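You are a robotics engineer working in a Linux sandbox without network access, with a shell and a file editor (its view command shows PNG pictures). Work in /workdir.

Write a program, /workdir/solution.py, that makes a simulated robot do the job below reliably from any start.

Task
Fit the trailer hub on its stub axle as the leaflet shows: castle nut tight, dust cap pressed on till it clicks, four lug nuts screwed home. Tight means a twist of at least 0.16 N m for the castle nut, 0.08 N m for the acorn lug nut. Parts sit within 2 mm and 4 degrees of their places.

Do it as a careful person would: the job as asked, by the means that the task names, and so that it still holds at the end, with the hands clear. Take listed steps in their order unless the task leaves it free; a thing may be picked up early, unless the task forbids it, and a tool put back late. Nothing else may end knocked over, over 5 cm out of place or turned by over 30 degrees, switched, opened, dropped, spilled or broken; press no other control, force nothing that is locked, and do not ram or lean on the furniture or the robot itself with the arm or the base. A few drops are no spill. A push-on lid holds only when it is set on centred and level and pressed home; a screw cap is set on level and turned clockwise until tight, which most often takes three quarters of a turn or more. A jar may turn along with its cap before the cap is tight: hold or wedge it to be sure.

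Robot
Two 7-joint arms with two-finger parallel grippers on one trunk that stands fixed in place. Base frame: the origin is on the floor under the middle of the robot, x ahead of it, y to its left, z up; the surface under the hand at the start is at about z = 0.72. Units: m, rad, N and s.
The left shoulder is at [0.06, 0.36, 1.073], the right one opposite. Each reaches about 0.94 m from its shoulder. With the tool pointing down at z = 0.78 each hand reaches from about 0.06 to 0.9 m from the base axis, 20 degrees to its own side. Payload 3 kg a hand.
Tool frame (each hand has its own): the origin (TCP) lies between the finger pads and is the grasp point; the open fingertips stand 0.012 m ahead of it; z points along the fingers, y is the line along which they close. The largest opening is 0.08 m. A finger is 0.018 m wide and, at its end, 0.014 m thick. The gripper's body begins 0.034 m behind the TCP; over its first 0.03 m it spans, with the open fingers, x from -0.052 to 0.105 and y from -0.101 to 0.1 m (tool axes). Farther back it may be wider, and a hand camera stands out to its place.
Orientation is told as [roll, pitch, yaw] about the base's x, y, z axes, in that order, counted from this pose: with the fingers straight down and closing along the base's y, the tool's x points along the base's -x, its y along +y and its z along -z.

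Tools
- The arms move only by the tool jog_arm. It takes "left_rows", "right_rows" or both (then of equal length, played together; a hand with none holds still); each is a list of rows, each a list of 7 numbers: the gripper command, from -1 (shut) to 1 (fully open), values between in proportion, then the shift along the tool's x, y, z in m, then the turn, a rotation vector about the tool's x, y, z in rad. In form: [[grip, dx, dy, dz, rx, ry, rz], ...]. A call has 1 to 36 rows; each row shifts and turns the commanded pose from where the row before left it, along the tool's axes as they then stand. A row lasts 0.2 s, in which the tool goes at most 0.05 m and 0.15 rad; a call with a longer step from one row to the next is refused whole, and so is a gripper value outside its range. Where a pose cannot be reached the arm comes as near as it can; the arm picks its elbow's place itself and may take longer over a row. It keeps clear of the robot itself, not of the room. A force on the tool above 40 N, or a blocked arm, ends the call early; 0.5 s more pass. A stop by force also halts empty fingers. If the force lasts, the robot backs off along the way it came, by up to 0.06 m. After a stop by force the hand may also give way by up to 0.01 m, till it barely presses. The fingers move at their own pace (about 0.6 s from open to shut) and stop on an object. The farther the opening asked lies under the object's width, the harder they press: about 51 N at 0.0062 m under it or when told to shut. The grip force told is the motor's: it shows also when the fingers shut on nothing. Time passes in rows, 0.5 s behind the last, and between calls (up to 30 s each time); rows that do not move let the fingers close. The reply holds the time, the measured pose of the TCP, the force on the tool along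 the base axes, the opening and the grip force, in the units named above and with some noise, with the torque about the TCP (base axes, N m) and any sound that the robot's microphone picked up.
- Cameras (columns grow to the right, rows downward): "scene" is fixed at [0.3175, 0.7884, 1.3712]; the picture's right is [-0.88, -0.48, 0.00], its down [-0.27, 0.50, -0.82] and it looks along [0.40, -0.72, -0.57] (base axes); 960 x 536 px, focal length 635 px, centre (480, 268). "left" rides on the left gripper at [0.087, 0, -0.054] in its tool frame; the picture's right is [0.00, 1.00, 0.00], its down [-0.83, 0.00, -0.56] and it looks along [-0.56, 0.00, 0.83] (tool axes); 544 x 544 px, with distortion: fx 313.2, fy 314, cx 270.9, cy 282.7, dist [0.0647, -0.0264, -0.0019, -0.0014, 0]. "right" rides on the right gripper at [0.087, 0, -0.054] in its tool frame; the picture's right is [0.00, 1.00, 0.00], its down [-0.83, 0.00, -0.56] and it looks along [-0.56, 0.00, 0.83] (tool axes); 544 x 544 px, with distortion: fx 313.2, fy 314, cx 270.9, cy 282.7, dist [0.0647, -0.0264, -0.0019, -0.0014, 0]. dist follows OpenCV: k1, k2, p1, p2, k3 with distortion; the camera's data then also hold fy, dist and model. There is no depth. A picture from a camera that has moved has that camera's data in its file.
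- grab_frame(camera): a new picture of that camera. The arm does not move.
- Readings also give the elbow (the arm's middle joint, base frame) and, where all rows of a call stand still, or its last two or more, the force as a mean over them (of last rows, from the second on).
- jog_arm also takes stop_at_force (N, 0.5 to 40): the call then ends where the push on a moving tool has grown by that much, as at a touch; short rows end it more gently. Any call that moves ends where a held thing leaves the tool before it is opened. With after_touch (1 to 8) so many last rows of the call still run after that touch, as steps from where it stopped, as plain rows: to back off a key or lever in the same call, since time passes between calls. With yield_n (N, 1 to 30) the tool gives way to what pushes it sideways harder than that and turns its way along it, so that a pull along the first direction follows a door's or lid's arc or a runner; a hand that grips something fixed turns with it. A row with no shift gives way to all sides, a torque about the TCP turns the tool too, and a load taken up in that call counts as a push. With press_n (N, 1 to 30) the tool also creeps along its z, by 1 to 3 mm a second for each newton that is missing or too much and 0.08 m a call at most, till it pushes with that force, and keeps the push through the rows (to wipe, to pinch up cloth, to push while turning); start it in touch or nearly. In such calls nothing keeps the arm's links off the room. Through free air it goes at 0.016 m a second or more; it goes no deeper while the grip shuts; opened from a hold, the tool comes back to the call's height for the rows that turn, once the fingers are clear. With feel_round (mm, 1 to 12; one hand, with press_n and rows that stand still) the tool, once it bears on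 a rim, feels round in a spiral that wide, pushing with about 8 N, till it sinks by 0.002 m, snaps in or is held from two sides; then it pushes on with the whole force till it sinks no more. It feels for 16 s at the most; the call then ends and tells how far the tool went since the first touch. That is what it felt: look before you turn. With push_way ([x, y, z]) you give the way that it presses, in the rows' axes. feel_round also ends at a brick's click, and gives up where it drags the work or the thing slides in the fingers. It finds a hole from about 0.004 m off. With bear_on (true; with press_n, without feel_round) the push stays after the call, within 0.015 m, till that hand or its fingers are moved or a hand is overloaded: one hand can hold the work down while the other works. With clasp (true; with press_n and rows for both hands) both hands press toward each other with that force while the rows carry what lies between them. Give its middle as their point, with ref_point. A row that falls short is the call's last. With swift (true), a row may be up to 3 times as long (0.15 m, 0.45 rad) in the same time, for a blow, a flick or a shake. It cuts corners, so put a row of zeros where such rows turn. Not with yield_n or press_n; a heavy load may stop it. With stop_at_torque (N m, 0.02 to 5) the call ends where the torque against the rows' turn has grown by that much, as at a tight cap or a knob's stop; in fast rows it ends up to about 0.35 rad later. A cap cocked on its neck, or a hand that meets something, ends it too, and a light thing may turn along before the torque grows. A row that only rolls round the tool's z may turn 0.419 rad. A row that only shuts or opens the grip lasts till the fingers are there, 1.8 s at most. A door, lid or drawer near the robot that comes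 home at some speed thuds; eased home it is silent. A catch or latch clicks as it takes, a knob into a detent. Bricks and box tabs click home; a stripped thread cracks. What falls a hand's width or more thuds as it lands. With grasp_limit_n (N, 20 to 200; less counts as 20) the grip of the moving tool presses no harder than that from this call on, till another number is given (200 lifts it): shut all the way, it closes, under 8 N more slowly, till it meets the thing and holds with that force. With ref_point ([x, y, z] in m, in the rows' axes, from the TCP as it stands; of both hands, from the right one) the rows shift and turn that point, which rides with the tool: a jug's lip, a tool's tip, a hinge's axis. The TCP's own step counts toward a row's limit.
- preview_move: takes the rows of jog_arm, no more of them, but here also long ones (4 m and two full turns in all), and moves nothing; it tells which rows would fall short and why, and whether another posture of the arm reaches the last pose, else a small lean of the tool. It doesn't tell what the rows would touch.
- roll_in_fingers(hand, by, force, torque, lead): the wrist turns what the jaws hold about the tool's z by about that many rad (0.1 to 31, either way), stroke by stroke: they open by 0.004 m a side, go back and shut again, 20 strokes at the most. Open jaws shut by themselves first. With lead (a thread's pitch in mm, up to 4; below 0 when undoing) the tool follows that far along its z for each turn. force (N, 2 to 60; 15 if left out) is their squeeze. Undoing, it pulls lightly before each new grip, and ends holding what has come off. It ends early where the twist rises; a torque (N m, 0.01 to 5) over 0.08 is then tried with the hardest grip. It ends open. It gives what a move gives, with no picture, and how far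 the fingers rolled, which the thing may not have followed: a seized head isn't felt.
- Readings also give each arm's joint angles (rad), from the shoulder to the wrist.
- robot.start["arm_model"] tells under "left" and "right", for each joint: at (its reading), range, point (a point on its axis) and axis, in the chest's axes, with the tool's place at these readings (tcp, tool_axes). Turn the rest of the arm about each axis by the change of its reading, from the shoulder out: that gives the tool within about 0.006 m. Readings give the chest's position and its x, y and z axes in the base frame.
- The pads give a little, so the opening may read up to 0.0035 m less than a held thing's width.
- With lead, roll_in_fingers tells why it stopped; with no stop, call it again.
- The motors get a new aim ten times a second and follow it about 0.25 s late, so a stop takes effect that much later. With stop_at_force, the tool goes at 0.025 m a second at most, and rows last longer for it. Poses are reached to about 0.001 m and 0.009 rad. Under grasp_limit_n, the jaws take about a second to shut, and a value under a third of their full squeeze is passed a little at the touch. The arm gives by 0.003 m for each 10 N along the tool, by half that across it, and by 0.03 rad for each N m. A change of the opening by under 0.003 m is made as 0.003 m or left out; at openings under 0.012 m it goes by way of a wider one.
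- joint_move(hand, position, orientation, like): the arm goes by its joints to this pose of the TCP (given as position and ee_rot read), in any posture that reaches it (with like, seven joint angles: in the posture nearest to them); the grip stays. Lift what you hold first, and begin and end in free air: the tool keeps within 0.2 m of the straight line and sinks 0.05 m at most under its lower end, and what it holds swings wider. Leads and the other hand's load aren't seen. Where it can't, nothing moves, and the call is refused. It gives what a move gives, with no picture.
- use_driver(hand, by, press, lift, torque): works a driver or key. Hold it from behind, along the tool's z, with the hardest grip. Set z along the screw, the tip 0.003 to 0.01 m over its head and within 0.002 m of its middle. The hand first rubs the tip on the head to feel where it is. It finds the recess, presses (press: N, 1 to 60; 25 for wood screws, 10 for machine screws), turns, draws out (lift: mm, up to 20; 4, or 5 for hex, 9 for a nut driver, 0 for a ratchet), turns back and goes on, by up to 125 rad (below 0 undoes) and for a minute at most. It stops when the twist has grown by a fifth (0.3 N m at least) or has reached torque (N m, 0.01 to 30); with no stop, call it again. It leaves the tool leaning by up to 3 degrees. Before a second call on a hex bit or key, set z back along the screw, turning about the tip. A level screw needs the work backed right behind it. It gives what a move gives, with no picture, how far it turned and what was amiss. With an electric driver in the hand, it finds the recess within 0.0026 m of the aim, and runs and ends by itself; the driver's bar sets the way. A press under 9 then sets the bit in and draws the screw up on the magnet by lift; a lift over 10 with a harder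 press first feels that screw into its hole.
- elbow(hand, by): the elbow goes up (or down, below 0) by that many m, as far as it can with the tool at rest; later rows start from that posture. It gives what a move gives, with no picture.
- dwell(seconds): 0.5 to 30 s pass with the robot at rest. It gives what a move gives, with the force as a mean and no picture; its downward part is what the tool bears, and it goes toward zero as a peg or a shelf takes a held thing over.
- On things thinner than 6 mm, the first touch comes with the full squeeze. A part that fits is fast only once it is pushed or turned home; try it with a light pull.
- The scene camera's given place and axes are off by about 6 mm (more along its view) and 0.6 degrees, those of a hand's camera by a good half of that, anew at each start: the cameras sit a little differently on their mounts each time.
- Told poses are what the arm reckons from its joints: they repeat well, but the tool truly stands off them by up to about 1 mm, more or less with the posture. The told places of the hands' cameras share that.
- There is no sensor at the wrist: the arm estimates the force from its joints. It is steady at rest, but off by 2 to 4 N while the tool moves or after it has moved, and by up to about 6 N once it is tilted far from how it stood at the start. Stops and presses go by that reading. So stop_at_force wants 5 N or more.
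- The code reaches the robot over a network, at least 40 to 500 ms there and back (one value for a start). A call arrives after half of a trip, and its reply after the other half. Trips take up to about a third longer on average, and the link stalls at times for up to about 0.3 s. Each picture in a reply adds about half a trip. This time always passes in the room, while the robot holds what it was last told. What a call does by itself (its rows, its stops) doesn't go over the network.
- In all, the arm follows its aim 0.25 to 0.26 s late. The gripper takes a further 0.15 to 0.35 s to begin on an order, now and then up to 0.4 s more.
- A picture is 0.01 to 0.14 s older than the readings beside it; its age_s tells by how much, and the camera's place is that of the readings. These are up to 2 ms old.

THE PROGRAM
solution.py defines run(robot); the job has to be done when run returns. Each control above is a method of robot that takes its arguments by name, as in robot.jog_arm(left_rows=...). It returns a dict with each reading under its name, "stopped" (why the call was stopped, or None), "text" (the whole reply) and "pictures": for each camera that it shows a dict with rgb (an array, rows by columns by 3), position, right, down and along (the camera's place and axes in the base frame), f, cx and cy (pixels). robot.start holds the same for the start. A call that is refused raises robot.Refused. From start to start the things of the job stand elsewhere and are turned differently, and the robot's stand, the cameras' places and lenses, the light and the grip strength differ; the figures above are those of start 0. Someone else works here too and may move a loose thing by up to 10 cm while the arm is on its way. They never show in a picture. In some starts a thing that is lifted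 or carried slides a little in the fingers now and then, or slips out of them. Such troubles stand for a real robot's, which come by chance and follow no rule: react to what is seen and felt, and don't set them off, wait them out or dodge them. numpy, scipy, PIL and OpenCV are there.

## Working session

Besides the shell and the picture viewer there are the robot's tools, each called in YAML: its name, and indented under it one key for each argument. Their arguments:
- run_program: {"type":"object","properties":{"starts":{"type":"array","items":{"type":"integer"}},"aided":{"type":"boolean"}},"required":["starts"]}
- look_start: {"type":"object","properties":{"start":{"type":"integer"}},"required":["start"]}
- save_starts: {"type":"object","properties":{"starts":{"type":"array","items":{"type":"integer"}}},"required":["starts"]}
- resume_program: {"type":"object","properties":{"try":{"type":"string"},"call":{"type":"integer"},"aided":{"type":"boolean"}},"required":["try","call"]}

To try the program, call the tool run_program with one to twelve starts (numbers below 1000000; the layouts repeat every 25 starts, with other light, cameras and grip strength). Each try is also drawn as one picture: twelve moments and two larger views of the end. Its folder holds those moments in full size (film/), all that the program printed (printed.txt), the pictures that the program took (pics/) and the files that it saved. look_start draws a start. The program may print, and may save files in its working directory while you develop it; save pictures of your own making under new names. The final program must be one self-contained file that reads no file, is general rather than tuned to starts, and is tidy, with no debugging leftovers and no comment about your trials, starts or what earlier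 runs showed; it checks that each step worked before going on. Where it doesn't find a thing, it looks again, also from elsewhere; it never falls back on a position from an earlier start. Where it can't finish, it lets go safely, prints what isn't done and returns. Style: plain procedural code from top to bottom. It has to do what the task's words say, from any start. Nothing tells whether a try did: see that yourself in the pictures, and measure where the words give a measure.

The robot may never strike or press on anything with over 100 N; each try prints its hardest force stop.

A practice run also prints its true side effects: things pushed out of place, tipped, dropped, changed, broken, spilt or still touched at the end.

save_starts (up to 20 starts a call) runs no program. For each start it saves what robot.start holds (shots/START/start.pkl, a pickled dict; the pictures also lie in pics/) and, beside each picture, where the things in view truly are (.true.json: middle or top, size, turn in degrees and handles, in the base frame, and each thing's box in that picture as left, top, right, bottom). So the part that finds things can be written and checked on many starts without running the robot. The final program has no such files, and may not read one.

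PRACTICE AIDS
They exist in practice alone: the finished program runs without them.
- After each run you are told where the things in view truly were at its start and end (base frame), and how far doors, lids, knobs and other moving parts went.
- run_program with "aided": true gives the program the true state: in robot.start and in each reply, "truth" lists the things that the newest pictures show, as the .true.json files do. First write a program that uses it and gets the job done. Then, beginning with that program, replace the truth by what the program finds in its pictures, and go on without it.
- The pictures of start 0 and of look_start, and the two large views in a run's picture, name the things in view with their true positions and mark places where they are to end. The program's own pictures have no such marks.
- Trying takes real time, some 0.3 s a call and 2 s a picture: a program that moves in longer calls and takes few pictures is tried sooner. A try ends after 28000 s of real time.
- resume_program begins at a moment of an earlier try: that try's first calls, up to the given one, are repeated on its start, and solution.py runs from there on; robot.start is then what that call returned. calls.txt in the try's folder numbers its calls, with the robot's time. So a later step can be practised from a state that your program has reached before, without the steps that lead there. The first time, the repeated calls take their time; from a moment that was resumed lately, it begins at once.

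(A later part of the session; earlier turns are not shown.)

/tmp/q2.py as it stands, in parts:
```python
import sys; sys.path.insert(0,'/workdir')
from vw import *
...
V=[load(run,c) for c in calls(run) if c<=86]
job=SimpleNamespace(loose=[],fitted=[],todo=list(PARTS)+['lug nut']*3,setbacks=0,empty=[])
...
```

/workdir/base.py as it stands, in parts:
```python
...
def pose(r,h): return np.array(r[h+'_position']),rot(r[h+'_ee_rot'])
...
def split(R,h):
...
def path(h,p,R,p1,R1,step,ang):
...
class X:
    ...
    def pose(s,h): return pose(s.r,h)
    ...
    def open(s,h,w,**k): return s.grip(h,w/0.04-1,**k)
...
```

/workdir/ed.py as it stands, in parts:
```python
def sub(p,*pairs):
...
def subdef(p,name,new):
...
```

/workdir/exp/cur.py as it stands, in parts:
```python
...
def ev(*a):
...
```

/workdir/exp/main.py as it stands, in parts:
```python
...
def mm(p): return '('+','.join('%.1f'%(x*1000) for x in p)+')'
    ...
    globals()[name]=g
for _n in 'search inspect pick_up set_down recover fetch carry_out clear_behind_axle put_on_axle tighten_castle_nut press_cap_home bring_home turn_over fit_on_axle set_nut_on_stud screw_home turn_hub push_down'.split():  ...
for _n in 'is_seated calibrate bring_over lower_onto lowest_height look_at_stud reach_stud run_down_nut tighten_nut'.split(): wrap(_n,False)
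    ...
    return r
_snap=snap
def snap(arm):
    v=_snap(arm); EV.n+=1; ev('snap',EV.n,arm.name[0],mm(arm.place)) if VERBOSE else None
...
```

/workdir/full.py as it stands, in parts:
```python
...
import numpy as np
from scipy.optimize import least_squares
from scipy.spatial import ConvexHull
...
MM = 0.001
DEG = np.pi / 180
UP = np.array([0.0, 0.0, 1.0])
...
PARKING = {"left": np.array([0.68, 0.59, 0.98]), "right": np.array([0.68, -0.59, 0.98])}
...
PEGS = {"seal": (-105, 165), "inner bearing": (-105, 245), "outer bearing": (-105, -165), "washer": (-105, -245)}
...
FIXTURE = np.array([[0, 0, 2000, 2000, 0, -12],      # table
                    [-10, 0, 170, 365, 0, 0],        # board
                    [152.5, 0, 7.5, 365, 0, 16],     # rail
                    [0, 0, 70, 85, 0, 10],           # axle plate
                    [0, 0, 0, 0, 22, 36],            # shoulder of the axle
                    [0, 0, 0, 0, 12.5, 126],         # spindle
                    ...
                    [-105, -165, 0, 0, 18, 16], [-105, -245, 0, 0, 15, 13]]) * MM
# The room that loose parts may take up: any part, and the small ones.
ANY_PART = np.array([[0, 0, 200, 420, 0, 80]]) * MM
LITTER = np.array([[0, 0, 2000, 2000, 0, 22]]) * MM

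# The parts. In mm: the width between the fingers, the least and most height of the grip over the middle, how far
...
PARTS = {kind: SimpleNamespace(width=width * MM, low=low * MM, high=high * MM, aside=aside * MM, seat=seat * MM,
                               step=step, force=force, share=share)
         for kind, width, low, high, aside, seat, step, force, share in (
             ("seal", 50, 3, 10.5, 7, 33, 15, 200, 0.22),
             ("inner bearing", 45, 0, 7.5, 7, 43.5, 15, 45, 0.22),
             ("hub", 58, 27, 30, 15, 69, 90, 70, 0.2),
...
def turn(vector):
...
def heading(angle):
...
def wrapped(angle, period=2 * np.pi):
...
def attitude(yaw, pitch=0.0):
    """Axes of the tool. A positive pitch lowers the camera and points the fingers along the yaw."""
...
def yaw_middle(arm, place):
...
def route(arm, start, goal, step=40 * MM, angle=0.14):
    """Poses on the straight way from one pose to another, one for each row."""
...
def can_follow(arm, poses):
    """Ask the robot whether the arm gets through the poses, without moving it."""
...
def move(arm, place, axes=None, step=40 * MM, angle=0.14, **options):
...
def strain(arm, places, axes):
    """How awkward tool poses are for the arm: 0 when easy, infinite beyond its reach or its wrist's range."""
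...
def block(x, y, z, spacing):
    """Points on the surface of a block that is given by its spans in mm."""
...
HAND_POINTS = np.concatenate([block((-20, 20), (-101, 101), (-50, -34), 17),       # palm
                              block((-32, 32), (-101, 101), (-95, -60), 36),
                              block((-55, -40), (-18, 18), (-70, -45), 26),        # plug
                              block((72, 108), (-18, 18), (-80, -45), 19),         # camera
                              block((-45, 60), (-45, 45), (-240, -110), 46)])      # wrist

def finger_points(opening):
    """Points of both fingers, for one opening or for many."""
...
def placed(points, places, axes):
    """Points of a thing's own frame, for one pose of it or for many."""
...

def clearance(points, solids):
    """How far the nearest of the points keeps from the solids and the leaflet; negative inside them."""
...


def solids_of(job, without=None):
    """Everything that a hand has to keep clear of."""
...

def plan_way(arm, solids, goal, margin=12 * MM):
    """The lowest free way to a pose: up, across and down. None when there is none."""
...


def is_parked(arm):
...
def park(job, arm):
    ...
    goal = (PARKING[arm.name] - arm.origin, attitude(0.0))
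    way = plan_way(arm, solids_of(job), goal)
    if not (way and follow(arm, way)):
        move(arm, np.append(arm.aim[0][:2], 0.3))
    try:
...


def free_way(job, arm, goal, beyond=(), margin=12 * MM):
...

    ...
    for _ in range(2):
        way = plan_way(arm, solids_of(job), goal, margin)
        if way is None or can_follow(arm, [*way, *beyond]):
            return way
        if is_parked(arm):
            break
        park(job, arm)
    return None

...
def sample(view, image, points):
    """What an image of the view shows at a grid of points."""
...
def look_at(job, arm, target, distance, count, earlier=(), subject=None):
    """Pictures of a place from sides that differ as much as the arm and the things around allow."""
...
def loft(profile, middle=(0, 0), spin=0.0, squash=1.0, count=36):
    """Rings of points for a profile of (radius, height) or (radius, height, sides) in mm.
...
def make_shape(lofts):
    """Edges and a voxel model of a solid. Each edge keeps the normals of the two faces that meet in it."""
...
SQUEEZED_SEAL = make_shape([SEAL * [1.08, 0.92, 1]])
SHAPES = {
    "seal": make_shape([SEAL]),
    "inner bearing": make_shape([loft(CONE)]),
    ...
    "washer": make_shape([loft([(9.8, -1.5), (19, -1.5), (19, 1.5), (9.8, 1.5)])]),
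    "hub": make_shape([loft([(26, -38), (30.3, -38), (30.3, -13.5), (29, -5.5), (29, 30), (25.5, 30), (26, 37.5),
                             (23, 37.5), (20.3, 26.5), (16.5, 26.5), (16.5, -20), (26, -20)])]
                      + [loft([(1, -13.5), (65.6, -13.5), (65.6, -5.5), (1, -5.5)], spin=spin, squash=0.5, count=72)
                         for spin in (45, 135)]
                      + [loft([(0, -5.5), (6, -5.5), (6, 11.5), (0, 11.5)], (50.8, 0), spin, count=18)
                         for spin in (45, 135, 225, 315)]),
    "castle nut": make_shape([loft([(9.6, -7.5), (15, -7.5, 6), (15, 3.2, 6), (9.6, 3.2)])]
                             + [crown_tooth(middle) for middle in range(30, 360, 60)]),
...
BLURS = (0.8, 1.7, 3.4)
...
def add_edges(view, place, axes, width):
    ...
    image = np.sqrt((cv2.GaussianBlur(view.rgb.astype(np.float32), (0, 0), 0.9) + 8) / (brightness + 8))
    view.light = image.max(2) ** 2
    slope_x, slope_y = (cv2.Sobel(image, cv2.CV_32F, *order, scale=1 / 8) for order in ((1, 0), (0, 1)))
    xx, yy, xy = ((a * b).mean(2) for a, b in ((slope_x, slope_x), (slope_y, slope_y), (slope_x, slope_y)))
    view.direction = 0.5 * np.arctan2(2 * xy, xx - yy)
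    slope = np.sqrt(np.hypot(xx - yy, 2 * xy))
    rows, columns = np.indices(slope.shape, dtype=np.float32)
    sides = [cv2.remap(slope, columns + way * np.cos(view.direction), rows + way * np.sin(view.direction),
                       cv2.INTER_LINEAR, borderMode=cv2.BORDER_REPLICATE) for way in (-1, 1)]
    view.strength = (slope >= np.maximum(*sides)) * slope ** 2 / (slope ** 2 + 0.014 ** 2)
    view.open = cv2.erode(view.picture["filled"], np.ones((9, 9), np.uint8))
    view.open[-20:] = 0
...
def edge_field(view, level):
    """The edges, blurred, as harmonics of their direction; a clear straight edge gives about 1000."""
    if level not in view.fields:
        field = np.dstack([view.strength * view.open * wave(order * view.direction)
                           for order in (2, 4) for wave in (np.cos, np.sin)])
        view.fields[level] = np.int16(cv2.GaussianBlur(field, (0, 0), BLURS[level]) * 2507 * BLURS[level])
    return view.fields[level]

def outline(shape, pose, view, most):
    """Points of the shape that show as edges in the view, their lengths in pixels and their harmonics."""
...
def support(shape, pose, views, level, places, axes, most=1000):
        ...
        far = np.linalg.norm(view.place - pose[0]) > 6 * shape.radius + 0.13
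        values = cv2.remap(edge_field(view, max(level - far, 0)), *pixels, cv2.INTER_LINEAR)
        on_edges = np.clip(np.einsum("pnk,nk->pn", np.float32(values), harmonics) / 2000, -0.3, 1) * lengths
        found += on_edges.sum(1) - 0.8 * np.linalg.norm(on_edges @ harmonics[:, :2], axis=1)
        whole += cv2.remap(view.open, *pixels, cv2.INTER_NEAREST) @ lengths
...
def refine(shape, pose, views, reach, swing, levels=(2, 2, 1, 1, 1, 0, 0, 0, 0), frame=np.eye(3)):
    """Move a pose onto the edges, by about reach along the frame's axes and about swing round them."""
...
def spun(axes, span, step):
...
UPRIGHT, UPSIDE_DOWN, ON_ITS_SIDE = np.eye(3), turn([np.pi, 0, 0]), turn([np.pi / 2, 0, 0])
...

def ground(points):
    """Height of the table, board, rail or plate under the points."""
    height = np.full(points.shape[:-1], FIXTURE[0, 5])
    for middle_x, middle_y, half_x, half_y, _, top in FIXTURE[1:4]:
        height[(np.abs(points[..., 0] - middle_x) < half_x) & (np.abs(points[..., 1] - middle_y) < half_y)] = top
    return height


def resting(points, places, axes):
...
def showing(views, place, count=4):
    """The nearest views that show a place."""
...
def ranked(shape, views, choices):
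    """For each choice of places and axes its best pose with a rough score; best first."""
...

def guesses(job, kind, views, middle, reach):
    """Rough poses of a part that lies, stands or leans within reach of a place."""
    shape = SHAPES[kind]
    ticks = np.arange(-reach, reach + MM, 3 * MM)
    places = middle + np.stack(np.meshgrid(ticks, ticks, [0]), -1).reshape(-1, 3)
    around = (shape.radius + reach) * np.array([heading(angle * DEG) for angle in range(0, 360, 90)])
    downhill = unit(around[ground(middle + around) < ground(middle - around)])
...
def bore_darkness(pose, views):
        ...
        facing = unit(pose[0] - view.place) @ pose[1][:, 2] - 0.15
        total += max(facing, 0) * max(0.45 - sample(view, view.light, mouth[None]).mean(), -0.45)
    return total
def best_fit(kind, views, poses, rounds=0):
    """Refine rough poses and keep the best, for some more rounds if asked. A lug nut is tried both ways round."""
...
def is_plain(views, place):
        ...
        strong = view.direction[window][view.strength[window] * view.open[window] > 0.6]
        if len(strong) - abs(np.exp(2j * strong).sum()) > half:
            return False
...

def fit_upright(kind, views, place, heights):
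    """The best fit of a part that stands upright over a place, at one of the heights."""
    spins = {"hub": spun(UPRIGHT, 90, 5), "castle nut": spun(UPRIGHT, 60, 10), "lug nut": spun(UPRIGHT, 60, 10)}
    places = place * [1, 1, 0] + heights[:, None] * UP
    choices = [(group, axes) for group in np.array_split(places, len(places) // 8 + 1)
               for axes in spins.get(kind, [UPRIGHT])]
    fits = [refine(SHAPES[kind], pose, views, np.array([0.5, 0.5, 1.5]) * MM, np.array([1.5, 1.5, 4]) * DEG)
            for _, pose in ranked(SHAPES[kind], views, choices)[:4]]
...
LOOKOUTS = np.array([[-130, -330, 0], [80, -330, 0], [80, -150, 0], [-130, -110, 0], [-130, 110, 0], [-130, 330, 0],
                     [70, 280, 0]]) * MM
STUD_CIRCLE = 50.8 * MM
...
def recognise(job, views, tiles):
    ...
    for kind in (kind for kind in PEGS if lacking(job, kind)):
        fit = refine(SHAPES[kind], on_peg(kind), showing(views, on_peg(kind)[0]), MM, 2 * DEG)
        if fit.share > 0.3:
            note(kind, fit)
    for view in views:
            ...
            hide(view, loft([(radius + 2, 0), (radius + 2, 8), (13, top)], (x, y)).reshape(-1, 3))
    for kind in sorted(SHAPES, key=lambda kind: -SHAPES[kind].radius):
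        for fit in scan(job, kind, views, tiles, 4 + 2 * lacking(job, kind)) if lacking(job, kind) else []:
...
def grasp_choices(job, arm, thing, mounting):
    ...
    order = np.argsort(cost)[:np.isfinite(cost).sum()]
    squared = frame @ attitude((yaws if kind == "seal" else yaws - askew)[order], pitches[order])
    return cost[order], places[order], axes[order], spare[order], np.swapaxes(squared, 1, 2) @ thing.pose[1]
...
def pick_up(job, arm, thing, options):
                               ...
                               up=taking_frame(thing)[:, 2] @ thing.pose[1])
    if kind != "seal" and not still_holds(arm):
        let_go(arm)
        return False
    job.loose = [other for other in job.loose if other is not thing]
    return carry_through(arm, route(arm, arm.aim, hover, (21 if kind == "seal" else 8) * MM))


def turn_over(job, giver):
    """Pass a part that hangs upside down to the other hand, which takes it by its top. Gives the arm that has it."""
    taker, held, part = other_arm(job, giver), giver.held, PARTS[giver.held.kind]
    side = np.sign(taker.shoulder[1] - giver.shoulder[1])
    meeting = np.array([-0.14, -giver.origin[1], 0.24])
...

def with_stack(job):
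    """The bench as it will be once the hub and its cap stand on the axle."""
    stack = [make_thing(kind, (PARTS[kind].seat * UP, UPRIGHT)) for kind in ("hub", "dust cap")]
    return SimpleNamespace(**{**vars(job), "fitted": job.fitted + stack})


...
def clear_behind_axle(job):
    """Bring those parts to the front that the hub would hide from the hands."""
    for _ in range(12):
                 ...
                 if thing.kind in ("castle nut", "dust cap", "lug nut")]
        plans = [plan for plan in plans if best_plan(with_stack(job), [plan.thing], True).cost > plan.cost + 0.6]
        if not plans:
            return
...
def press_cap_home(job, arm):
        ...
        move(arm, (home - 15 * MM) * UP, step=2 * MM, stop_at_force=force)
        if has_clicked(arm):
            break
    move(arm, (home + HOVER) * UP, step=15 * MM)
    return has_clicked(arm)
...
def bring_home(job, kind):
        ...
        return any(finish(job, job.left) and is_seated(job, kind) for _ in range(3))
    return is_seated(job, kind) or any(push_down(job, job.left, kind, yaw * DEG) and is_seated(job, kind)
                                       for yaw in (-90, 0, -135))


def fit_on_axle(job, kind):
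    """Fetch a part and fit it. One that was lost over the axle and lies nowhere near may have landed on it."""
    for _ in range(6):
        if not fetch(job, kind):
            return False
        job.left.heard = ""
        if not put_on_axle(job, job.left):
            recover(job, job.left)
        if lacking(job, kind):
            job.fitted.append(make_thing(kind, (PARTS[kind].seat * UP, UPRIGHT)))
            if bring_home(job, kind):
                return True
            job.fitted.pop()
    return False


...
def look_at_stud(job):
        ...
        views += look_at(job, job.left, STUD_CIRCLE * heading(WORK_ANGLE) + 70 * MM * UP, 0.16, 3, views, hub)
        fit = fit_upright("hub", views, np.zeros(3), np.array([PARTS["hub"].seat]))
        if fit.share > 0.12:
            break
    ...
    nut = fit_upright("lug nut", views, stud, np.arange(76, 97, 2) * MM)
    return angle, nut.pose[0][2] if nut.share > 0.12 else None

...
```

```bash
cd /workdir; cat > /tmp/e2.py <<'EOF'
import sys; sys.path.insert(0,'/workdir')
from ed import *
# --- finding
subdef('src/g_find.py','ground','''
def ground(points):
    """Height of the table, board, rail or plate under the points. Points that only graze a side count as beside it."""
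    height = np.full(points.shape[:-1], FIXTURE[0, 5])
    for solid in FIXTURE[1:4]:
        height[np.all(np.abs(points[..., :2] - solid[:2]) < solid[2:4] - 3 * MM, -1)] = solid[5]
    return height
''')
sub('src/g_find.py','''def guesses(job, kind, views, middle, reach):
    """Rough poses of a part that lies, stands or leans within reach of a place."""
    shape = SHAPES[kind]
    ticks = np.arange(-reach, reach + MM, 3 * MM)
    places = middle + np.stack(np.meshgrid(ticks, ticks, [0]), -1).reshape(-1, 3)
''','''def grid_round(middle, reach, heights=(0,)):
    ticks = np.arange(-reach, reach + MM, 3 * MM)
    return middle + np.stack(np.meshgrid(ticks, ticks, heights), -1).reshape(-1, 3)


def guesses(job, kind, views, middle, reach):
    """Rough poses of a part that lies, stands or leans within reach of a place."""
    shape, places = SHAPES[kind], grid_round(middle, reach)
''',
'''    spins = {"hub": spun(UPRIGHT, 90, 5), "castle nut": spun(UPRIGHT, 60, 10), "lug nut": spun(UPRIGHT, 60, 10)}
''','''    spins = spun(UPRIGHT, 90, 5) if "hub" in kind else spun(UPRIGHT, 60, 10) if "nut" in kind else [UPRIGHT]
''','''    choices = [(group, axes) for group in np.array_split(places, len(places) // 8 + 1)
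               for axes in spins.get(kind, [UPRIGHT])]
''','''    choices = [(group, axes) for group in np.array_split(places, len(places) // 8 + 1) for axes in spins]
''',
'''def fit_upright(''','''def fit_askew(kind, views, places, angles):
    """The best fit of a ring that hangs askew, by about one of the angles, with its middle at one of the places."""
    tilts = [axes for angle in angles for axes in spun(turn([angle * DEG, 0, 0]), 360, 30)]
    rough = ranked(SHAPES[kind], views, [(places, axes) for axes in tilts])
    return best_fit(kind, views, [pose for _, pose in rough[:4]], 1)


def fit_upright(''',
"max(0.45 - sample(view, view.light, mouth[None]).mean(), -0.45)","max(0.45 - sample(view, view.light, mouth[None]).mean() / 100, -0.45)",
"np.exp(2j * strong)","np.exp(2j * np.float32(strong))")
sub('src/h_things.py','''        fit = refine(SHAPES[kind], on_peg(kind), showing(views, on_peg(kind)[0]), MM, 2 * DEG)
        if fit.share > 0.3:
''','''        near = showing(views, on_peg(kind)[0])
        fit = refine(SHAPES[kind], on_peg(kind), near, MM, 2 * DEG)
        if fit.share < 0.3 and job.setbacks:
            fit = fit_askew(kind, near, grid_round(on_peg(kind)[0], 9 * MM, (MM, 4 * MM)), (10, 20, 30))
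        if fit.share > 0.3:
''',
'''                     [70, 280, 0]]) * MM''','''                     [70, 300, 0], [100, 110, 0]]) * MM''',
'''    for kind in sorted(SHAPES, key=lambda kind: -SHAPES[kind].radius):''','''    for kind in sorted(PARTS, key=lambda kind: -SHAPES[kind].radius):''')
# --- shapes
sub('src/e_shapes.py','''SHAPES = {
''','''HUB_BARREL = [(26, -38), (30.3, -38), (30.3, -13.5), (29, -5.5), (29, 30)]
FLANGE = [loft([(1, -13.5), (65.6, -13.5), (65.6, -5.5), (1, -5.5)], spin=spin, squash=0.5, count=72)
          for spin in (45, 135)]
STUDS = [loft([(0, -5.5), (6, -5.5), (6, 11.5), (0, 11.5)], (50.8, 0), spin, count=18) for spin in (45, 135, 225, 315)]
SHAPES = {
''','''    "hub": make_shape([loft([(26, -38), (30.3, -38), (30.3, -13.5), (29, -5.5), (29, 30), (25.5, 30), (26, 37.5),
                             (23, 37.5), (20.3, 26.5), (16.5, 26.5), (16.5, -20), (26, -20)])]
                      + [loft([(1, -13.5), (65.6, -13.5), (65.6, -5.5), (1, -5.5)], spin=spin, squash=0.5, count=72)
                         for spin in (45, 135)]
                      + [loft([(0, -5.5), (6, -5.5), (6, 11.5), (0, 11.5)], (50.8, 0), spin, count=18)
                         for spin in (45, 135, 225, 315)]),
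''','''    "hub": make_shape([loft(HUB_BARREL + [(25.5, 30), (26, 37.5), (23, 37.5), (20.3, 26.5), (16.5, 26.5), (16.5, -20),
                                          (26, -20)])] + FLANGE + STUDS),
    "capped hub": make_shape([loft(HUB_BARREL + [(28, 33), (28, 60.6), (23, 65.8), (0, 65.8), (0, -38)])] + FLANGE),
''')
sub('src/k_lugs.py','''        fit = fit_upright("hub", views, np.zeros(3), np.array([PARTS["hub"].seat]))
        if fit.share > 0.12:''','''        fit = fit_upright("capped hub", views, np.zeros(3), np.array([PARTS["hub"].seat]))
        if fit.share > 0.17:''','if nut.share > 0.12 else','if nut.share > 0.17 else')
# --- memory
sub('src/f_fit.py','view.light = image.max(2) ** 2','view.light = np.uint8(np.minimum(100 * image.max(2) ** 2, 255))',
'''    view.direction = 0.5 * np.arctan2(2 * xy, xx - yy)
    slope = np.sqrt(np.hypot(xx - yy, 2 * xy))
''','''    direction, slope = 0.5 * np.arctan2(2 * xy, xx - yy), np.sqrt(np.hypot(xx - yy, 2 * xy))
''','''columns + way * np.cos(view.direction), rows + way * np.sin(view.direction),''','''columns + way * np.cos(direction), rows + way * np.sin(direction),''',
'''    view.strength = (slope >= np.maximum(*sides)) * slope ** 2 / (slope ** 2 + 0.014 ** 2)
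''','''    view.direction = np.float16(direction)
    view.strength = np.float16((slope >= np.maximum(*sides)) * slope ** 2 / (slope ** 2 + 0.014 ** 2))
''',
'''    """The edges, blurred, as harmonics of their direction; a clear straight edge gives about 1000."""''',
'''    """The edges, blurred, as harmonics of their direction round 128; a clear straight edge gives about 100."""''',
'''        field = np.dstack([view.strength * view.open * wave(order * view.direction)
                           for order in (2, 4) for wave in (np.cos, np.sin)])
        view.fields[level] = np.int16(cv2.GaussianBlur(field, (0, 0), BLURS[level]) * 2507 * BLURS[level])
''','''        strength, direction = np.float32(view.strength) * view.open, np.float32(view.direction)
        field = np.dstack([strength * wave(order * direction) for order in (2, 4) for wave in (np.cos, np.sin)])
        field = cv2.GaussianBlur(field, (0, 0), BLURS[level]) * 251 * BLURS[level]
        view.fields[level] = np.uint8(np.clip(field + 128.5, 0, 255))
''',
'''        values = cv2.remap(edge_field(view, max(level - far, 0)), *pixels, cv2.INTER_LINEAR)
        on_edges = np.clip(np.einsum("pnk,nk->pn", np.float32(values), harmonics) / 2000, -0.3, 1) * lengths
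''','''        values = cv2.remap(edge_field(view, max(level - far, 0)), *pixels, cv2.INTER_LINEAR, borderValue=[128] * 4)
        on_edges = np.clip(np.einsum("pnk,nk->pn", np.float32(values) - 128, harmonics) / 200, -0.3, 1) * lengths
''')
# --- seal
sub('src/i_grasp.py','''attitude((yaws if kind == "seal" else yaws - askew)[order], pitches[order])''','''attitude((yaws - askew)[order] * (kind != "seal"), pitches[order])''')
EOF
python /tmp/e2.py; cat src/*.py > full.py; export OMP_NUM_THREADS=1 OPENBLAS_NUM_THREADS=1; python /tmp/q2.py | tail -4
cat > /tmp/q4.py <<'EOF'
import sys,re; sys.path.insert(0,'/workdir')
from vw import *
# capped hub fit against the truth
for run in ('024_start106','024_start116','024_start124','018_start3'):
    out=[]; C=calls(run)
    for l in open(f'runs/{run}/ev.txt'):
        if '< look_at_stud' in l:
            c=int(l.split()[0]); V=[load(run,k) for k in C if k<=c][-3:] if 0 else [load(run,k) for k in [k for k in C if k<=c][-3:]]
            f=fit_upright('capped hub',V,np.zeros(3),np.array([0.069])); t=truths(V[-1],'alloy')[0]
            g=fit_upright('hub',V,np.zeros(3),np.array([0.069]))
            e=lambda f:wrapped(np.degrees(np.arctan2(f.pose[1][1,0],f.pose[1][0,0]))-t[1],90)
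            out.append('%.2f/%+.1f(%+.1f)'%(f.share,e(f),e(g)))
    print(run,*out,flush=True)
EOF
python /tmp/q4.py
```

```text
40 1.23 [90. 90.  0.] [63.  75.  17.5]
[([-138.0, -110.0, 11.0], 0.24, 273), ([1.0, -116.0, 11.0], 0.24, 223), ([131.0, 132.0, 10.0], 0.21, 153), ([-134.0, 36.0, 11.0], 0.18, 140), ([-3.0, -114.0, 5.0], 0.13, 49), ([140.0, 354.0, 24.0], 0.14, 37), ([-61.0, 76.0, 12.0], 0.1, 6), ([57.0, 73.0, 11.0], 0.1, 6), ([-120.0, 258.0, 9.0], 0.0, 0), ([-1.0, -119.0, 10.0], 0.08, -27), ([-15.0, -119.0, 13.0], 0.06, -66), ([-60.0, -79.0, 22.0], 0.05, -107)]
[131. 131.  10.] 0.0 -0.1 [131.   131.     9.75]
[131. 131.  10.] 0.0 -0.1 [131.   131.     9.75]
024_start106 0.39/-0.0(+0.0) 0.37/-0.4(-0.3) 0.35/-0.1(-0.1) 0.41/-0.7(-0.7) 0.35/-0.2(+0.3) 0.38/-0.2(-0.1) 0.37/-0.6(-0.7) 0.37/-0.4(-0.3) 0.33/+0.1(+0.1) 0.40/-0.5(-0.4) 0.38/-1.0(-0.5) 0.37/-0.5(-0.5)
024_start116 0.40/-0.1(-0.4) 0.37/+0.5(+0.2) 0.31/+0.0(+0.7) 0.33/-0.1(-0.2) 0.34/+0.5(+0.3) 0.32/+0.5(+0.7) 0.31/+0.4(+0.4) 0.34/+0.2(-0.1) 0.29/+0.7(+0.9) 0.29/+0.3(+0.3)
024_start124 0.37/+0.1(+0.7) 0.34/+0.8(+0.2) 0.30/+0.3(+0.6) 0.27/-1.5(+0.2) 0.31/-0.4(-0.2) 0.32/+0.4(+0.5) 0.30/+0.3(+0.5) 0.29/-0.3(-0.6) 0.30/-0.6(-0.4) 0.30/+0.6(+0.7) 0.29/-0.6(-0.5) 0.33/-0.5(-0.3) 0.30/+0.5(+0.1)
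018_start3 0.41/+0.0(-0.2) 0.40/+0.4(+0.3) 0.40/+0.1(+0.5) 0.42/+0.0(-0.0) 0.40/-0.4(-0.5) 0.39/-0.3(-0.3)
```

```bash
cd /workdir; export OMP_NUM_THREADS=1 OPENBLAS_NUM_THREADS=1; cat > /tmp/q5.py <<'EOF'
import sys,re,time; sys.path.insert(0,'/workdir')
from vw import *
def views(run,a,b): return [load(run,k) for k in calls(run) if a<k<=b]
def ps(f): z=f.pose[1][:,2]; return '%s t%.0f sh%.2f sc%.0f'%(np.round(f.pose[0]*1000).tolist(),np.degrees(np.arccos(abs(z[2]))),f.share,f.score)
def peg(run,a,b,kinds):
    V=views(run,a,b)
    for k in kinds:
        near=showing(V,on_peg(k)[0]); t0=time.time()
        if near: print(run,b,k,len(near),'level %.2f'%refine(SHAPES[k],on_peg(k),near,MM,2*DEG).share,'askew',ps(fit_askew(k,near,grid_round(on_peg(k)[0],9*MM,(MM,4*MM)),(10,20,30))),'%.1fs'%(time.time()-t0),flush=True)
print('tilted seal at -111,161,13 t19')
for a,b in ((143,155),(164,176),(176,222),(222,268)): peg('024_start112',a,b,['seal'])
print('empty pegs')
peg('024_start106',1244,1290,PEGS); peg('024_start106',1311,1357,PEGS); peg('024_start102',293,339,['seal']); peg('024_start116',368,380,['seal'])
print('spindle')
for run,a,b,k,n in (('024_start102',233,245,'seal','grease'),('024_start102',264,277,'seal','grease'),('024_start106',169,181,'seal','grease'),('024_start124',137,149,'seal','grease'),('024_start106',341,353,'outer bearing','taper'),('024_start112',107,123,'seal','grease')):
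    V=views(run,a,b)[-4:]; t0=time.time()
    f=fit_askew(k,V,grid_round(np.zeros(3),9*MM,np.arange(93,128,3)*MM),(12,25,40,55))
    t=min(truths(V[-1],n),key=lambda t:np.linalg.norm(t[0][:2])); print(run,b,ps(f),'true',t[0]*1000,t[2],'%.1fs'%(time.time()-t0),flush=True)
EOF
python /tmp/q5.py
```

```text
tilted seal at -111,161,13 t19
024_start112 155 seal 4 level 0.30 askew [-111.0, 161.0, 12.0] t18 sh0.47 sc807 0.5s
024_start112 222 seal 4 level 0.23 askew [-111.0, 161.0, 13.0] t19 sh0.50 sc1099 0.5s
024_start112 268 seal 4 level 0.21 askew [-111.0, 162.0, 13.0] t19 sh0.51 sc947 0.5s
empty pegs
024_start106 1290 seal 4 level 0.14 askew [-106.0, 166.0, 8.0] t12 sh0.16 sc125 0.5s
024_start106 1290 inner bearing 4 level 0.04 askew [-105.0, 243.0, 13.0] t48 sh0.10 sc-11 0.5s
024_start106 1290 outer bearing 4 level 0.02 askew [-104.0, -165.0, 13.0] t34 sh0.06 sc-88 1.0s
024_start106 1290 washer 4 level 0.08 askew [-103.0, -245.0, 8.0] t18 sh0.11 sc14 0.3s
024_start106 1357 seal 4 level 0.14 askew [-106.0, 166.0, 10.0] t17 sh0.15 sc110 0.5s
024_start106 1357 inner bearing 4 level 0.07 askew [-111.0, 244.0, 13.0] t17 sh0.11 sc31 0.5s
024_start106 1357 outer bearing 4 level 0.01 askew [-114.0, -158.0, 15.0] t23 sh0.05 sc-96 0.7s
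024_start106 1357 washer 4 level 0.08 askew [-106.0, -242.0, 10.0] t31 sh0.10 sc4 0.4s
024_start102 339 seal 4 level 0.14 askew [-106.0, 165.0, 5.0] t1 sh0.21 sc263 0.5s
024_start116 380 seal 2 level 0.09 askew [-103.0, 157.0, 10.0] t6 sh0.15 sc28 0.2s
spindle
024_start102 245 [-6.0, -0.0, 115.0] t56 sh0.34 sc1240 true [ -6.   0. 115.] 56 0.8s
024_start102 277 [-6.0, 0.0, 115.0] t56 sh0.31 sc1071 true [ -6.   0. 115.] 56 0.7s
024_start106 181 [-2.0, 1.0, 99.0] t39 sh0.28 sc672 true [-1.  0. 99.] 39 0.7s
024_start124 149 [-1.0, 0.0, 98.0] t33 sh0.31 sc898 true [ 0.  0. 98.] 33 0.7s
024_start106 353 [1.0, 1.0, 111.0] t10 sh0.22 sc413 true [ 0.  0. 44.] 0 0.9s
024_start112 123 [8.0, -2.0, 118.0] t38 sh0.05 sc-111 true [-105.  165.   11.] 0 0.7s
```

```bash
cd /workdir; cat > /tmp/e3.py <<'EOF'
import sys; sys.path.insert(0,'/workdir')
from ed import *
sub('src/h_things.py','''        fit = refine(SHAPES[kind], on_peg(kind), near, MM, 2 * DEG)
        if fit.share < 0.3 and job.setbacks:
            fit = fit_askew(kind, near, grid_round(on_peg(kind)[0], 9 * MM, (MM, 4 * MM)), (10, 20, 30))
''','''        fit = max(refine(SHAPES[kind], on_peg(kind), near, MM, 2 * DEG),
                  fit_askew(kind, near, grid_round(on_peg(kind)[0], 9 * MM, (MM, 4 * MM)), (10, 20, 30)),
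                  key=lambda fit: fit.share)
''')
sub('src/a_head.py','''# The room that loose parts may take up: any part, and the small ones.
ANY_PART = np.array([[0, 0, 200, 420, 0, 80]]) * MM
LITTER = np.array([[0, 0, 2000, 2000, 0, 22]]) * MM
''','''# The leaflet leans back behind the board.
LEAFLET = SimpleNamespace(foot=0.18, lean=0.35, half_width=0.3, top=0.26)
# The room that may be taken up by any loose part, by the small ones, and by the finished hub at any angle.
ANY_PART = np.array([[0, 0, 200, 420, 0, 80]]) * MM
LITTER = np.array([[0, 0, 2000, 2000, 0, 22]]) * MM
FINISHED_HUB = np.array([[0, 0, 0, 0, 66, 93], [0, 0, 0, 0, 31, 135]]) * MM
''')
sub('src/c_plan.py','block((-32, 32), (-101, 101), (-95, -60), 36)','block((-32, 32), (-101, 101), (-95, -60), 21)',
'block((-45, 60), (-45, 45), (-240, -110), 46)','block((-45, 60), (-45, 45), (-240, -110), 31)')
subdef('src/c_plan.py','clearance','''
def beside(x, y, solid):
    """The level distance from an upright solid; negative within its outline."""
    out_x, out_y = np.abs(x - solid[0]) - solid[2], np.abs(y - solid[1]) - solid[3]
    return np.hypot(np.maximum(out_x, 0), np.maximum(out_y, 0)) + np.minimum(np.maximum(out_x, out_y), 0) - solid[4]


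def clearance(points, solids):
    """How far the nearest of the points keeps from the solids and the leaflet; negative inside them."""
    x, y, z = np.moveaxis(points, -1, 0)
    least = np.max([LEAFLET.foot + LEAFLET.lean * z - x, np.abs(y) - LEAFLET.half_width, z - LEAFLET.top], 0)
    for solid in solids:
        out, over = beside(x, y, solid), z - solid[5]
        gap = np.hypot(np.maximum(out, 0), np.maximum(over, 0)) + np.minimum(np.maximum(out, over), 0)
        least = np.minimum(least, gap)
    return least.min(-1)


def lift_needed(points, solids, margin):
    """How far the points have to rise to keep a margin from the solids and the leaflet."""
    x, y, z = np.moveaxis(points, -1, 0)
    floor = np.minimum((x + margin - LEAFLET.foot) / LEAFLET.lean, LEAFLET.top + margin)
    floor *= np.abs(y) < LEAFLET.half_width + margin
    for solid in solids:
        floor = np.maximum(floor, (beside(x, y, solid) < margin) * (solid[5] + margin))
    return (floor - z).max(-1)
''')
subdef('src/c_plan.py','plan_way','''
def route_through(arm, stops, step):
    legs = [(start, goal) for start, goal in zip(stops, stops[1:])
            if np.abs(goal[0] - start[0]).max() + np.abs(goal[1] - start[1]).max() > 1e-5]
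    return [pose for leg in legs for pose in route(arm, *leg, step)] or stops[-1:]


def ways_to(arm, solids, goal, margin=12 * MM):
    """Free ways to a pose, the best first. A part is carried as low as the things around allow."""
    start, body = arm.aim, np.concatenate([HAND_POINTS, finger_points(max(arm.width, arm.opening))])
    drawn_in = (start[0] + goal[0]) / 2 - [80 * MM, 0, 0]
    direct = route(arm, start, goal)
    vias, step, level = [[], [(drawn_in, direct[len(direct) // 2][1])]], 40 * MM, max(start[0][2], goal[0][2])
    if arm.held:
        body = np.concatenate([body, placed(SHAPES[arm.held.kind].shell, *arm.held.pose)])
        vias += [[(start[0], goal[1])], [(drawn_in, goal[1])]]
        step, level = 30 * MM, min(start[0][2], goal[0][2])
    ways = []
    for via in vias:
        places, axes = map(np.array, zip(start, *route_through(arm, [start, *via, goal], 0.95 * step)))
        needed = places[:, 2] + lift_needed(placed(body, places, axes), np.concatenate([solids, LITTER]), margin)
        needed = np.maximum(maximum_filter1d(needed, 3), [start[0][2], *[level] * (len(places) - 2), goal[0][2]])
        places[:, 2] = np.minimum(np.maximum.accumulate(needed), np.maximum.accumulate(needed[::-1])[::-1])
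        effort = strain(arm, places, axes)
        cost = effort[np.argmax(np.isfinite(effort)):].sum() / 20 + places[:, 2].sum()
        if np.isfinite(cost):
            ways.append((cost, route_through(arm, [start, *zip(places, axes), goal], step)))
    return [way for _, way in sorted(ways, key=lambda pair: pair[0])]
''')
sub('src/c_plan.py','''    way = plan_way(arm, solids_of(job), goal)
    if not (way and follow(arm, way)):
''','''    ways = ways_to(arm, solids_of(job), goal)
    if not (ways and follow(arm, ways[0])):
''','''        way = plan_way(arm, solids_of(job), goal, margin)
        if way is None or can_follow(arm, [*way, *beyond]):
            return way
        if is_parked(arm):
            break
''','''        ways = ways_to(arm, solids_of(job), goal, margin)
        for way in ways:
            if can_follow(arm, [*way, *beyond]):
                return way
        if not ways or is_parked(arm):
            break
''')
sub('src/a_head.py','from scipy.optimize import','from scipy.ndimage import maximum_filter1d\nfrom scipy.optimize import')
subdef('src/i_grasp.py','with_stack','''
def with_stack(job):
    """The bench as it will be once the hub stands on the axle."""
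    return SimpleNamespace(**{**vars(job), "unknown": np.concatenate([job.unknown, FINISHED_HUB])})
''')
sub('src/i_grasp.py','''    if kind != "seal" and not still_holds(arm):
        let_go(arm)
        return False
    job.loose = [other for other in job.loose if other is not thing]
    return carry_through(arm, route(arm, arm.aim, hover, (21 if kind == "seal" else 8) * MM))
''','''    if kind != "seal" and not still_holds(arm):
        let_go(arm)
        return False
    job.loose = [other for other in job.loose if other is not thing]
    if kind != "seal":
        return carry_through(arm, route(arm, arm.aim, hover, 8 * MM))
    # Off its peg the seal gives way, and the fingers are kept where they then stand.
    move(arm, hover[0], step=21 * MM)
    arm.opening = np.clip(arm.width, 44 * MM, 46 * MM)
    return see_held(arm)
''',
'''        plans = [plan for plan in plans if best_plan(with_stack(job), [plan.thing], True).cost > plan.cost + 0.6]
''','''        plans = [plan for plan in plans if plan.options
                 and best_plan(with_stack(job), [plan.thing], True).cost > min(plan.cost + 0.6, 3)]
''','"""Bring those parts to the front that the hub would hide from the hands."""','"""Bring those parts to the front that would be hard to take once the hub stands in the way."""')
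sub('src/j_mount.py','''        if has_clicked(arm):
            break
''','''        if has_clicked(arm) or arm.place[2] < home - 4 * MM:
            break
''','''    return is_seated(job, kind) or any(push_down(job, job.left, kind, yaw * DEG) and is_seated(job, kind)
                                       for yaw in (-90, 0, -135))
''','''    return is_seated(job, kind) or any(push_down(job, job.left, kind, yaw * DEG) and is_seated(job, kind)
                                       for yaw in (-90, 0, -135))


def look_on_spindle(job, kind):
    """Where a part is caught askew on the spindle, count it among the loose things, so that it is taken again."""
    heights = np.arange(max(PARTS[kind].seat + 5 * MM, 93 * MM), AXLE_TOP + SHAPES[kind].foot + 3 * MM, 3 * MM)
    views = look_at(job, job.left, heights.mean() * UP, 0.14 + SHAPES[kind].radius, 3)
    fit = fit_askew(kind, views, grid_round(np.zeros(3), 9 * MM, heights), (5, 15, 27, 40, 55))
    place, axes = fit.pose
    if fit.share > 0.2 and place[2] > heights[0] and (axes[2, 2] < np.cos(8 * DEG) or np.hypot(*place[:2]) > 2 * MM):
        job.loose.append(make_thing(kind, fit.pose))
        job.loose[-1].looked = job.left
''','''            job.fitted.pop()
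''','''            job.fitted.pop()
            look_on_spindle(job, kind)
''')
sub('exp/main.py',"bring_home turn_over","bring_home look_on_spindle turn_over",
"_snap=snap\n","""_free_way=free_way
def free_way(job,arm,goal,*a,**k):
    w=_free_way(job,arm,goal,*a,**k)
    if arm.held and w: ev('way',' '.join('%.0f'%(p[0][2]*1000) for p in w))
    if not w: ev('noway',arm.name[0],mm(goal[0]))
    return w
_snap=snap
""")
EOF
python /tmp/e3.py; cat src/*.py > full.py; export OMP_NUM_THREADS=1 OPENBLAS_NUM_THREADS=1
cat > t26.py <<'EOF'
# dry run of the handling logic on the 25 layouts: a fake robot that always gets where it is told
from t16 import *
import full
def dry(s):
    job=make(s); job.todo=list(PARTS)+['lug nut']*3; job.empty=[]; log=[]
    def follow(arm,poses,openings=None,**o):
        if arm.held and len(poses)>1: H.append([p[0][2] for p in poses])
        arm.aim=poses[-1]; arm.place,arm.axes=arm.aim; arm.stopped=''
        arm.opening=(openings or [arm.opening])[-1]; arm.width=arm.opening if arm.opening>0.001 and not arm.held else PARTS[CUR[0]].width
        return True
    def park(job,arm): arm.aim=(PARKING[arm.name]-arm.origin,attitude(0.)); arm.place,arm.axes=arm.aim
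    def inspect(job,arm,thing): thing.looked=arm; CUR[0]=thing.kind; arm.aim=(thing.pose[0]+[-0.02,0,0.07],attitude(yaw_middle(arm,thing.pose[0]))); arm.place,arm.axes=arm.aim; return thing
    H=[]; CUR=['seal']
    def set_down(job,arm):
        k=arm.held.kind; r=SD(job,arm); log.append(f"{k[0]}{arm.name[0].upper()}>"+('%.0f,%.0f'%tuple(job.loose[-1].pose[0][:2]*1000) if r else 'FAIL')); return r
    def pick_up(job,arm,thing,options):
        CUR[0]=thing.kind
        if options and options[0].cost>2: log.append('[%.1f]'%options[0].cost)
        return PU(job,arm,thing,options)
    vars(full).update(follow=follow,park=park,inspect=inspect,can_follow=lambda *a:True,see_held=lambda a:True,snap=lambda a:None,set_down=set_down,pick_up=pick_up,
        refine=lambda sh,pose,*a,**k:SimpleNamespace(pose=pose,share=1),search=lambda *a,**k:log.append('SEARCH'))
    t0=time.time(); full.clear_behind_axle(job); log.append('|')
    for k in list(job.todo):
        if not full.fetch(job,k): log.append('NOFETCH '+k); break
        H.clear()
        if k=='lug nut': ok=full.bring_over(job,job.left,STUD_CIRCLE*heading(WORK_ANGLE)+0.1055*UP,WORK_ANGLE-np.pi)
        else: ok=full.bring_over(job,job.left,(AXLE_TOP+SHAPES[k].foot+0.012)*UP,CASTLE_YAW*(k=='castle nut'))
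        h=np.concatenate(H)*1000 if H else np.zeros(1)
        log.append(f"{k[0]}:{(h>95).sum()}/{len(h)}^{h.max():.0f}"+('' if ok else 'NOWAY')); job.left.held=None; job.todo.pop(0)
        if k!='lug nut': job.fitted.append(make_thing(k,(PARTS[k].seat*UP,UPRIGHT)))
        if k=='dust cap': job.fitted[2].solids[3::2,4:]=0.012,0.1
        if V and k in('lug nut','dust cap'): print(np.int32(h))
    print(s,*log,'%.0fs'%(time.time()-t0),flush=True)
SD,PU=full.set_down,full.pick_up; V=len(sys.argv)>2
for s in ([int(x) for x in sys.argv[2:]] if V else range(25)[int(sys.argv[1])::2]): dry(s)
EOF
python t26.py 0 16 6
```

```text
[ 62  62  62  62  62  62  62  62  62  87 111 127 143 151 159 159 160]
[ 56  56  56  56  56  57  58  58  58  58  58  58  58  58  66  91 117 123 124 124 124 105]
[ 56  56  56  56  56  56  56  56  56  56  56  56  56  56  70  93 116 122 122 122 105]
[ 56  56  56  56  56  56  56  56  56  56  56  57  76  94 113 122 122 122 105]
[ 57  57  57  58  73  73  73  73  73  73  73  73  88 104 105 105 123 141 144 144 144 142 122 105]
16 [2.8] lL>85,190 | s:6/11^146 i:7/14^146 h:14/14^203 o:9/11^155 w:8/14^146 cR>-155,-290 c:7/21^153 d:7/17^161 l:6/22^125 lL>-155,30 l:5/21^123 lR>-155,-110 l:5/19^123 lR>5,-170 l:11/24^144 47s
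[ 62  62  62  62  62  62  62  62  62  62  62  62  62  62  62  62  62  62  62  62  62  62  62  62  62  62  62  62  72  82  97 111 127 143 151 159 159 160]
[ 56  56  56  56  60  64  66  66  66  66  66  66  66  66  66  66  87 108 122 122 122 122 105]
[ 56  56  56  59  64  68  71  72  72  72  72  72  72  72  75  93 110 113 128 142 149 149 149 144 124 105]
[ 56  56  56  56  56  56  56  56  56  56  56  56  75  94 113 123 123 123 105]
[ 56  56  56  59  64  68  71  72  72  72  72  72  72  72  72  72  72  80 100 119 122 122 122 105]
6 [2.7] lL>-135,50 | s:6/12^146 i:7/14^146 h:12/12^203 o:7/15^155 w:7/13^146 cR>-135,-310 c:6/22^152 d:8/38^161 l:6/23^123 lR>-35,-310 l:10/26^150 lL>-155,-70 l:5/19^123 lL>-155,-110 l:6/24^123 45s
```

```bash
cd /workdir && ls && wc -l src/*.py && cat mk.sh && cat t26.py
```

```text
__pycache__
base.py
corr30.pkl
dev.py
ds.py
ed.py
exp
full.py
full_old.py
geo.py
lay.py
lg.sh
mk.sh
mont.py
odd.py
pics
recal.pkl
runs
sheet.py
shots
sight.pkl
solution.py
src
src_bak_1650
start0
t1.py
t10.py
t11.py
t12.py
t13.py
t14.py
t15.py
t16.py
t17.py
t18.py
t19.py
t2.py
t20.py
t21.py
t22.py
t23.py
t24.py
t25.py
t26.py
t3.py
t4.py
t5.py
t6.py
t7.py
t8.py
t9.py
t_a.txt
tune.py
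v
vw.py
   65 src/a_head.py
  136 src/b_motion.py
  156 src/c_plan.py
  147 src/d_camera.py
   83 src/e_shapes.py
  102 src/f_fit.py
  138 src/g_find.py
  107 src/h_things.py
  349 src/i_grasp.py
  185 src/j_mount.py
  153 src/k_lugs.py
   65 src/l_run.py
 1686 total
#!/bin/bash
# mk.sh EXPERIMENT : solution.py = src + dev + experiment
cd /workdir; cat src/*.py > full.py; cat full.py dev.py $1 > solution.py; python -c "import ast;ast.parse(open('solution.py').read())"; wc -l full.py
# dry run of the handling logic on the 25 layouts: a fake robot that always gets where it is told
from t16 import *
import full
def dry(s):
    job=make(s); job.todo=list(PARTS)+['lug nut']*3; job.empty=[]; log=[]
    def follow(arm,poses,openings=None,**o):
        if arm.held and len(poses)>1: H.append([p[0][2] for p in poses])
        arm.aim=poses[-1]; arm.place,arm.axes=arm.aim; arm.stopped=''
        arm.opening=(openings or [arm.opening])[-1]; arm.width=arm.opening if arm.opening>0.001 and not arm.held else PARTS[CUR[0]].width
        return True
    def park(job,arm): arm.aim=(PARKING[arm.name]-arm.origin,attitude(0.)); arm.place,arm.axes=arm.aim
    def inspect(job,arm,thing): thing.looked=arm; CUR[0]=thing.kind; arm.aim=(thing.pose[0]+[-0.02,0,0.07],attitude(yaw_middle(arm,thing.pose[0]))); arm.place,arm.axes=arm.aim; return thing
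    H=[]; CUR=['seal']
    def set_down(job,arm):
        k=arm.held.kind; r=SD(job,arm); log.append(f"{k[0]}{arm.name[0].upper()}>"+('%.0f,%.0f'%tuple(job.loose[-1].pose[0][:2]*1000) if r else 'FAIL')); return r
    def pick_up(job,arm,thing,options):
        CUR[0]=thing.kind
        if options and options[0].cost>2: log.append('[%.1f]'%options[0].cost)
        return PU(job,arm,thing,options)
    vars(full).update(follow=follow,park=park,inspect=inspect,can_follow=lambda *a:True,see_held=lambda a:True,snap=lambda a:None,set_down=set_down,pick_up=pick_up,
        refine=lambda sh,pose,*a,**k:SimpleNamespace(pose=pose,share=1),search=lambda *a,**k:log.append('SEARCH'))
    t0=time.time(); full.clear_behind_axle(job); log.append('|')
    for k in list(job.todo):
        if not full.fetch(job,k): log.append('NOFETCH '+k); break
        H.clear()
        if k=='lug nut': ok=full.bring_over(job,job.left,STUD_CIRCLE*heading(WORK_ANGLE)+0.1055*UP,WORK_ANGLE-np.pi)
        else: ok=full.bring_over(job,job.left,(AXLE_TOP+SHAPES[k].foot+0.012)*UP,CASTLE_YAW*(k=='castle nut'))
        h=np.concatenate(H)*1000 if H else np.zeros(1)
        log.append(f"{k[0]}:{(h>95).sum()}/{len(h)}^{h.max():.0f}"+('' if ok else 'NOWAY')); job.left.held=None; job.todo.pop(0)
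        if k!='lug nut': job.fitted.append(make_thing(k,(PARTS[k].seat*UP,UPRIGHT)))
        if k=='dust cap': job.fitted[2].solids[3::2,4:]=0.012,0.1
        if V and k in('lug nut','dust cap'): print(np.int32(h))
    print(s,*log,'%.0fs'%(time.time()-t0),flush=True)
SD,PU=full.set_down,full.pick_up; V=len(sys.argv)>2
for s in ([int(x) for x in sys.argv[2:]] if V else range(25)[int(sys.argv[1])::2]): dry(s)
```

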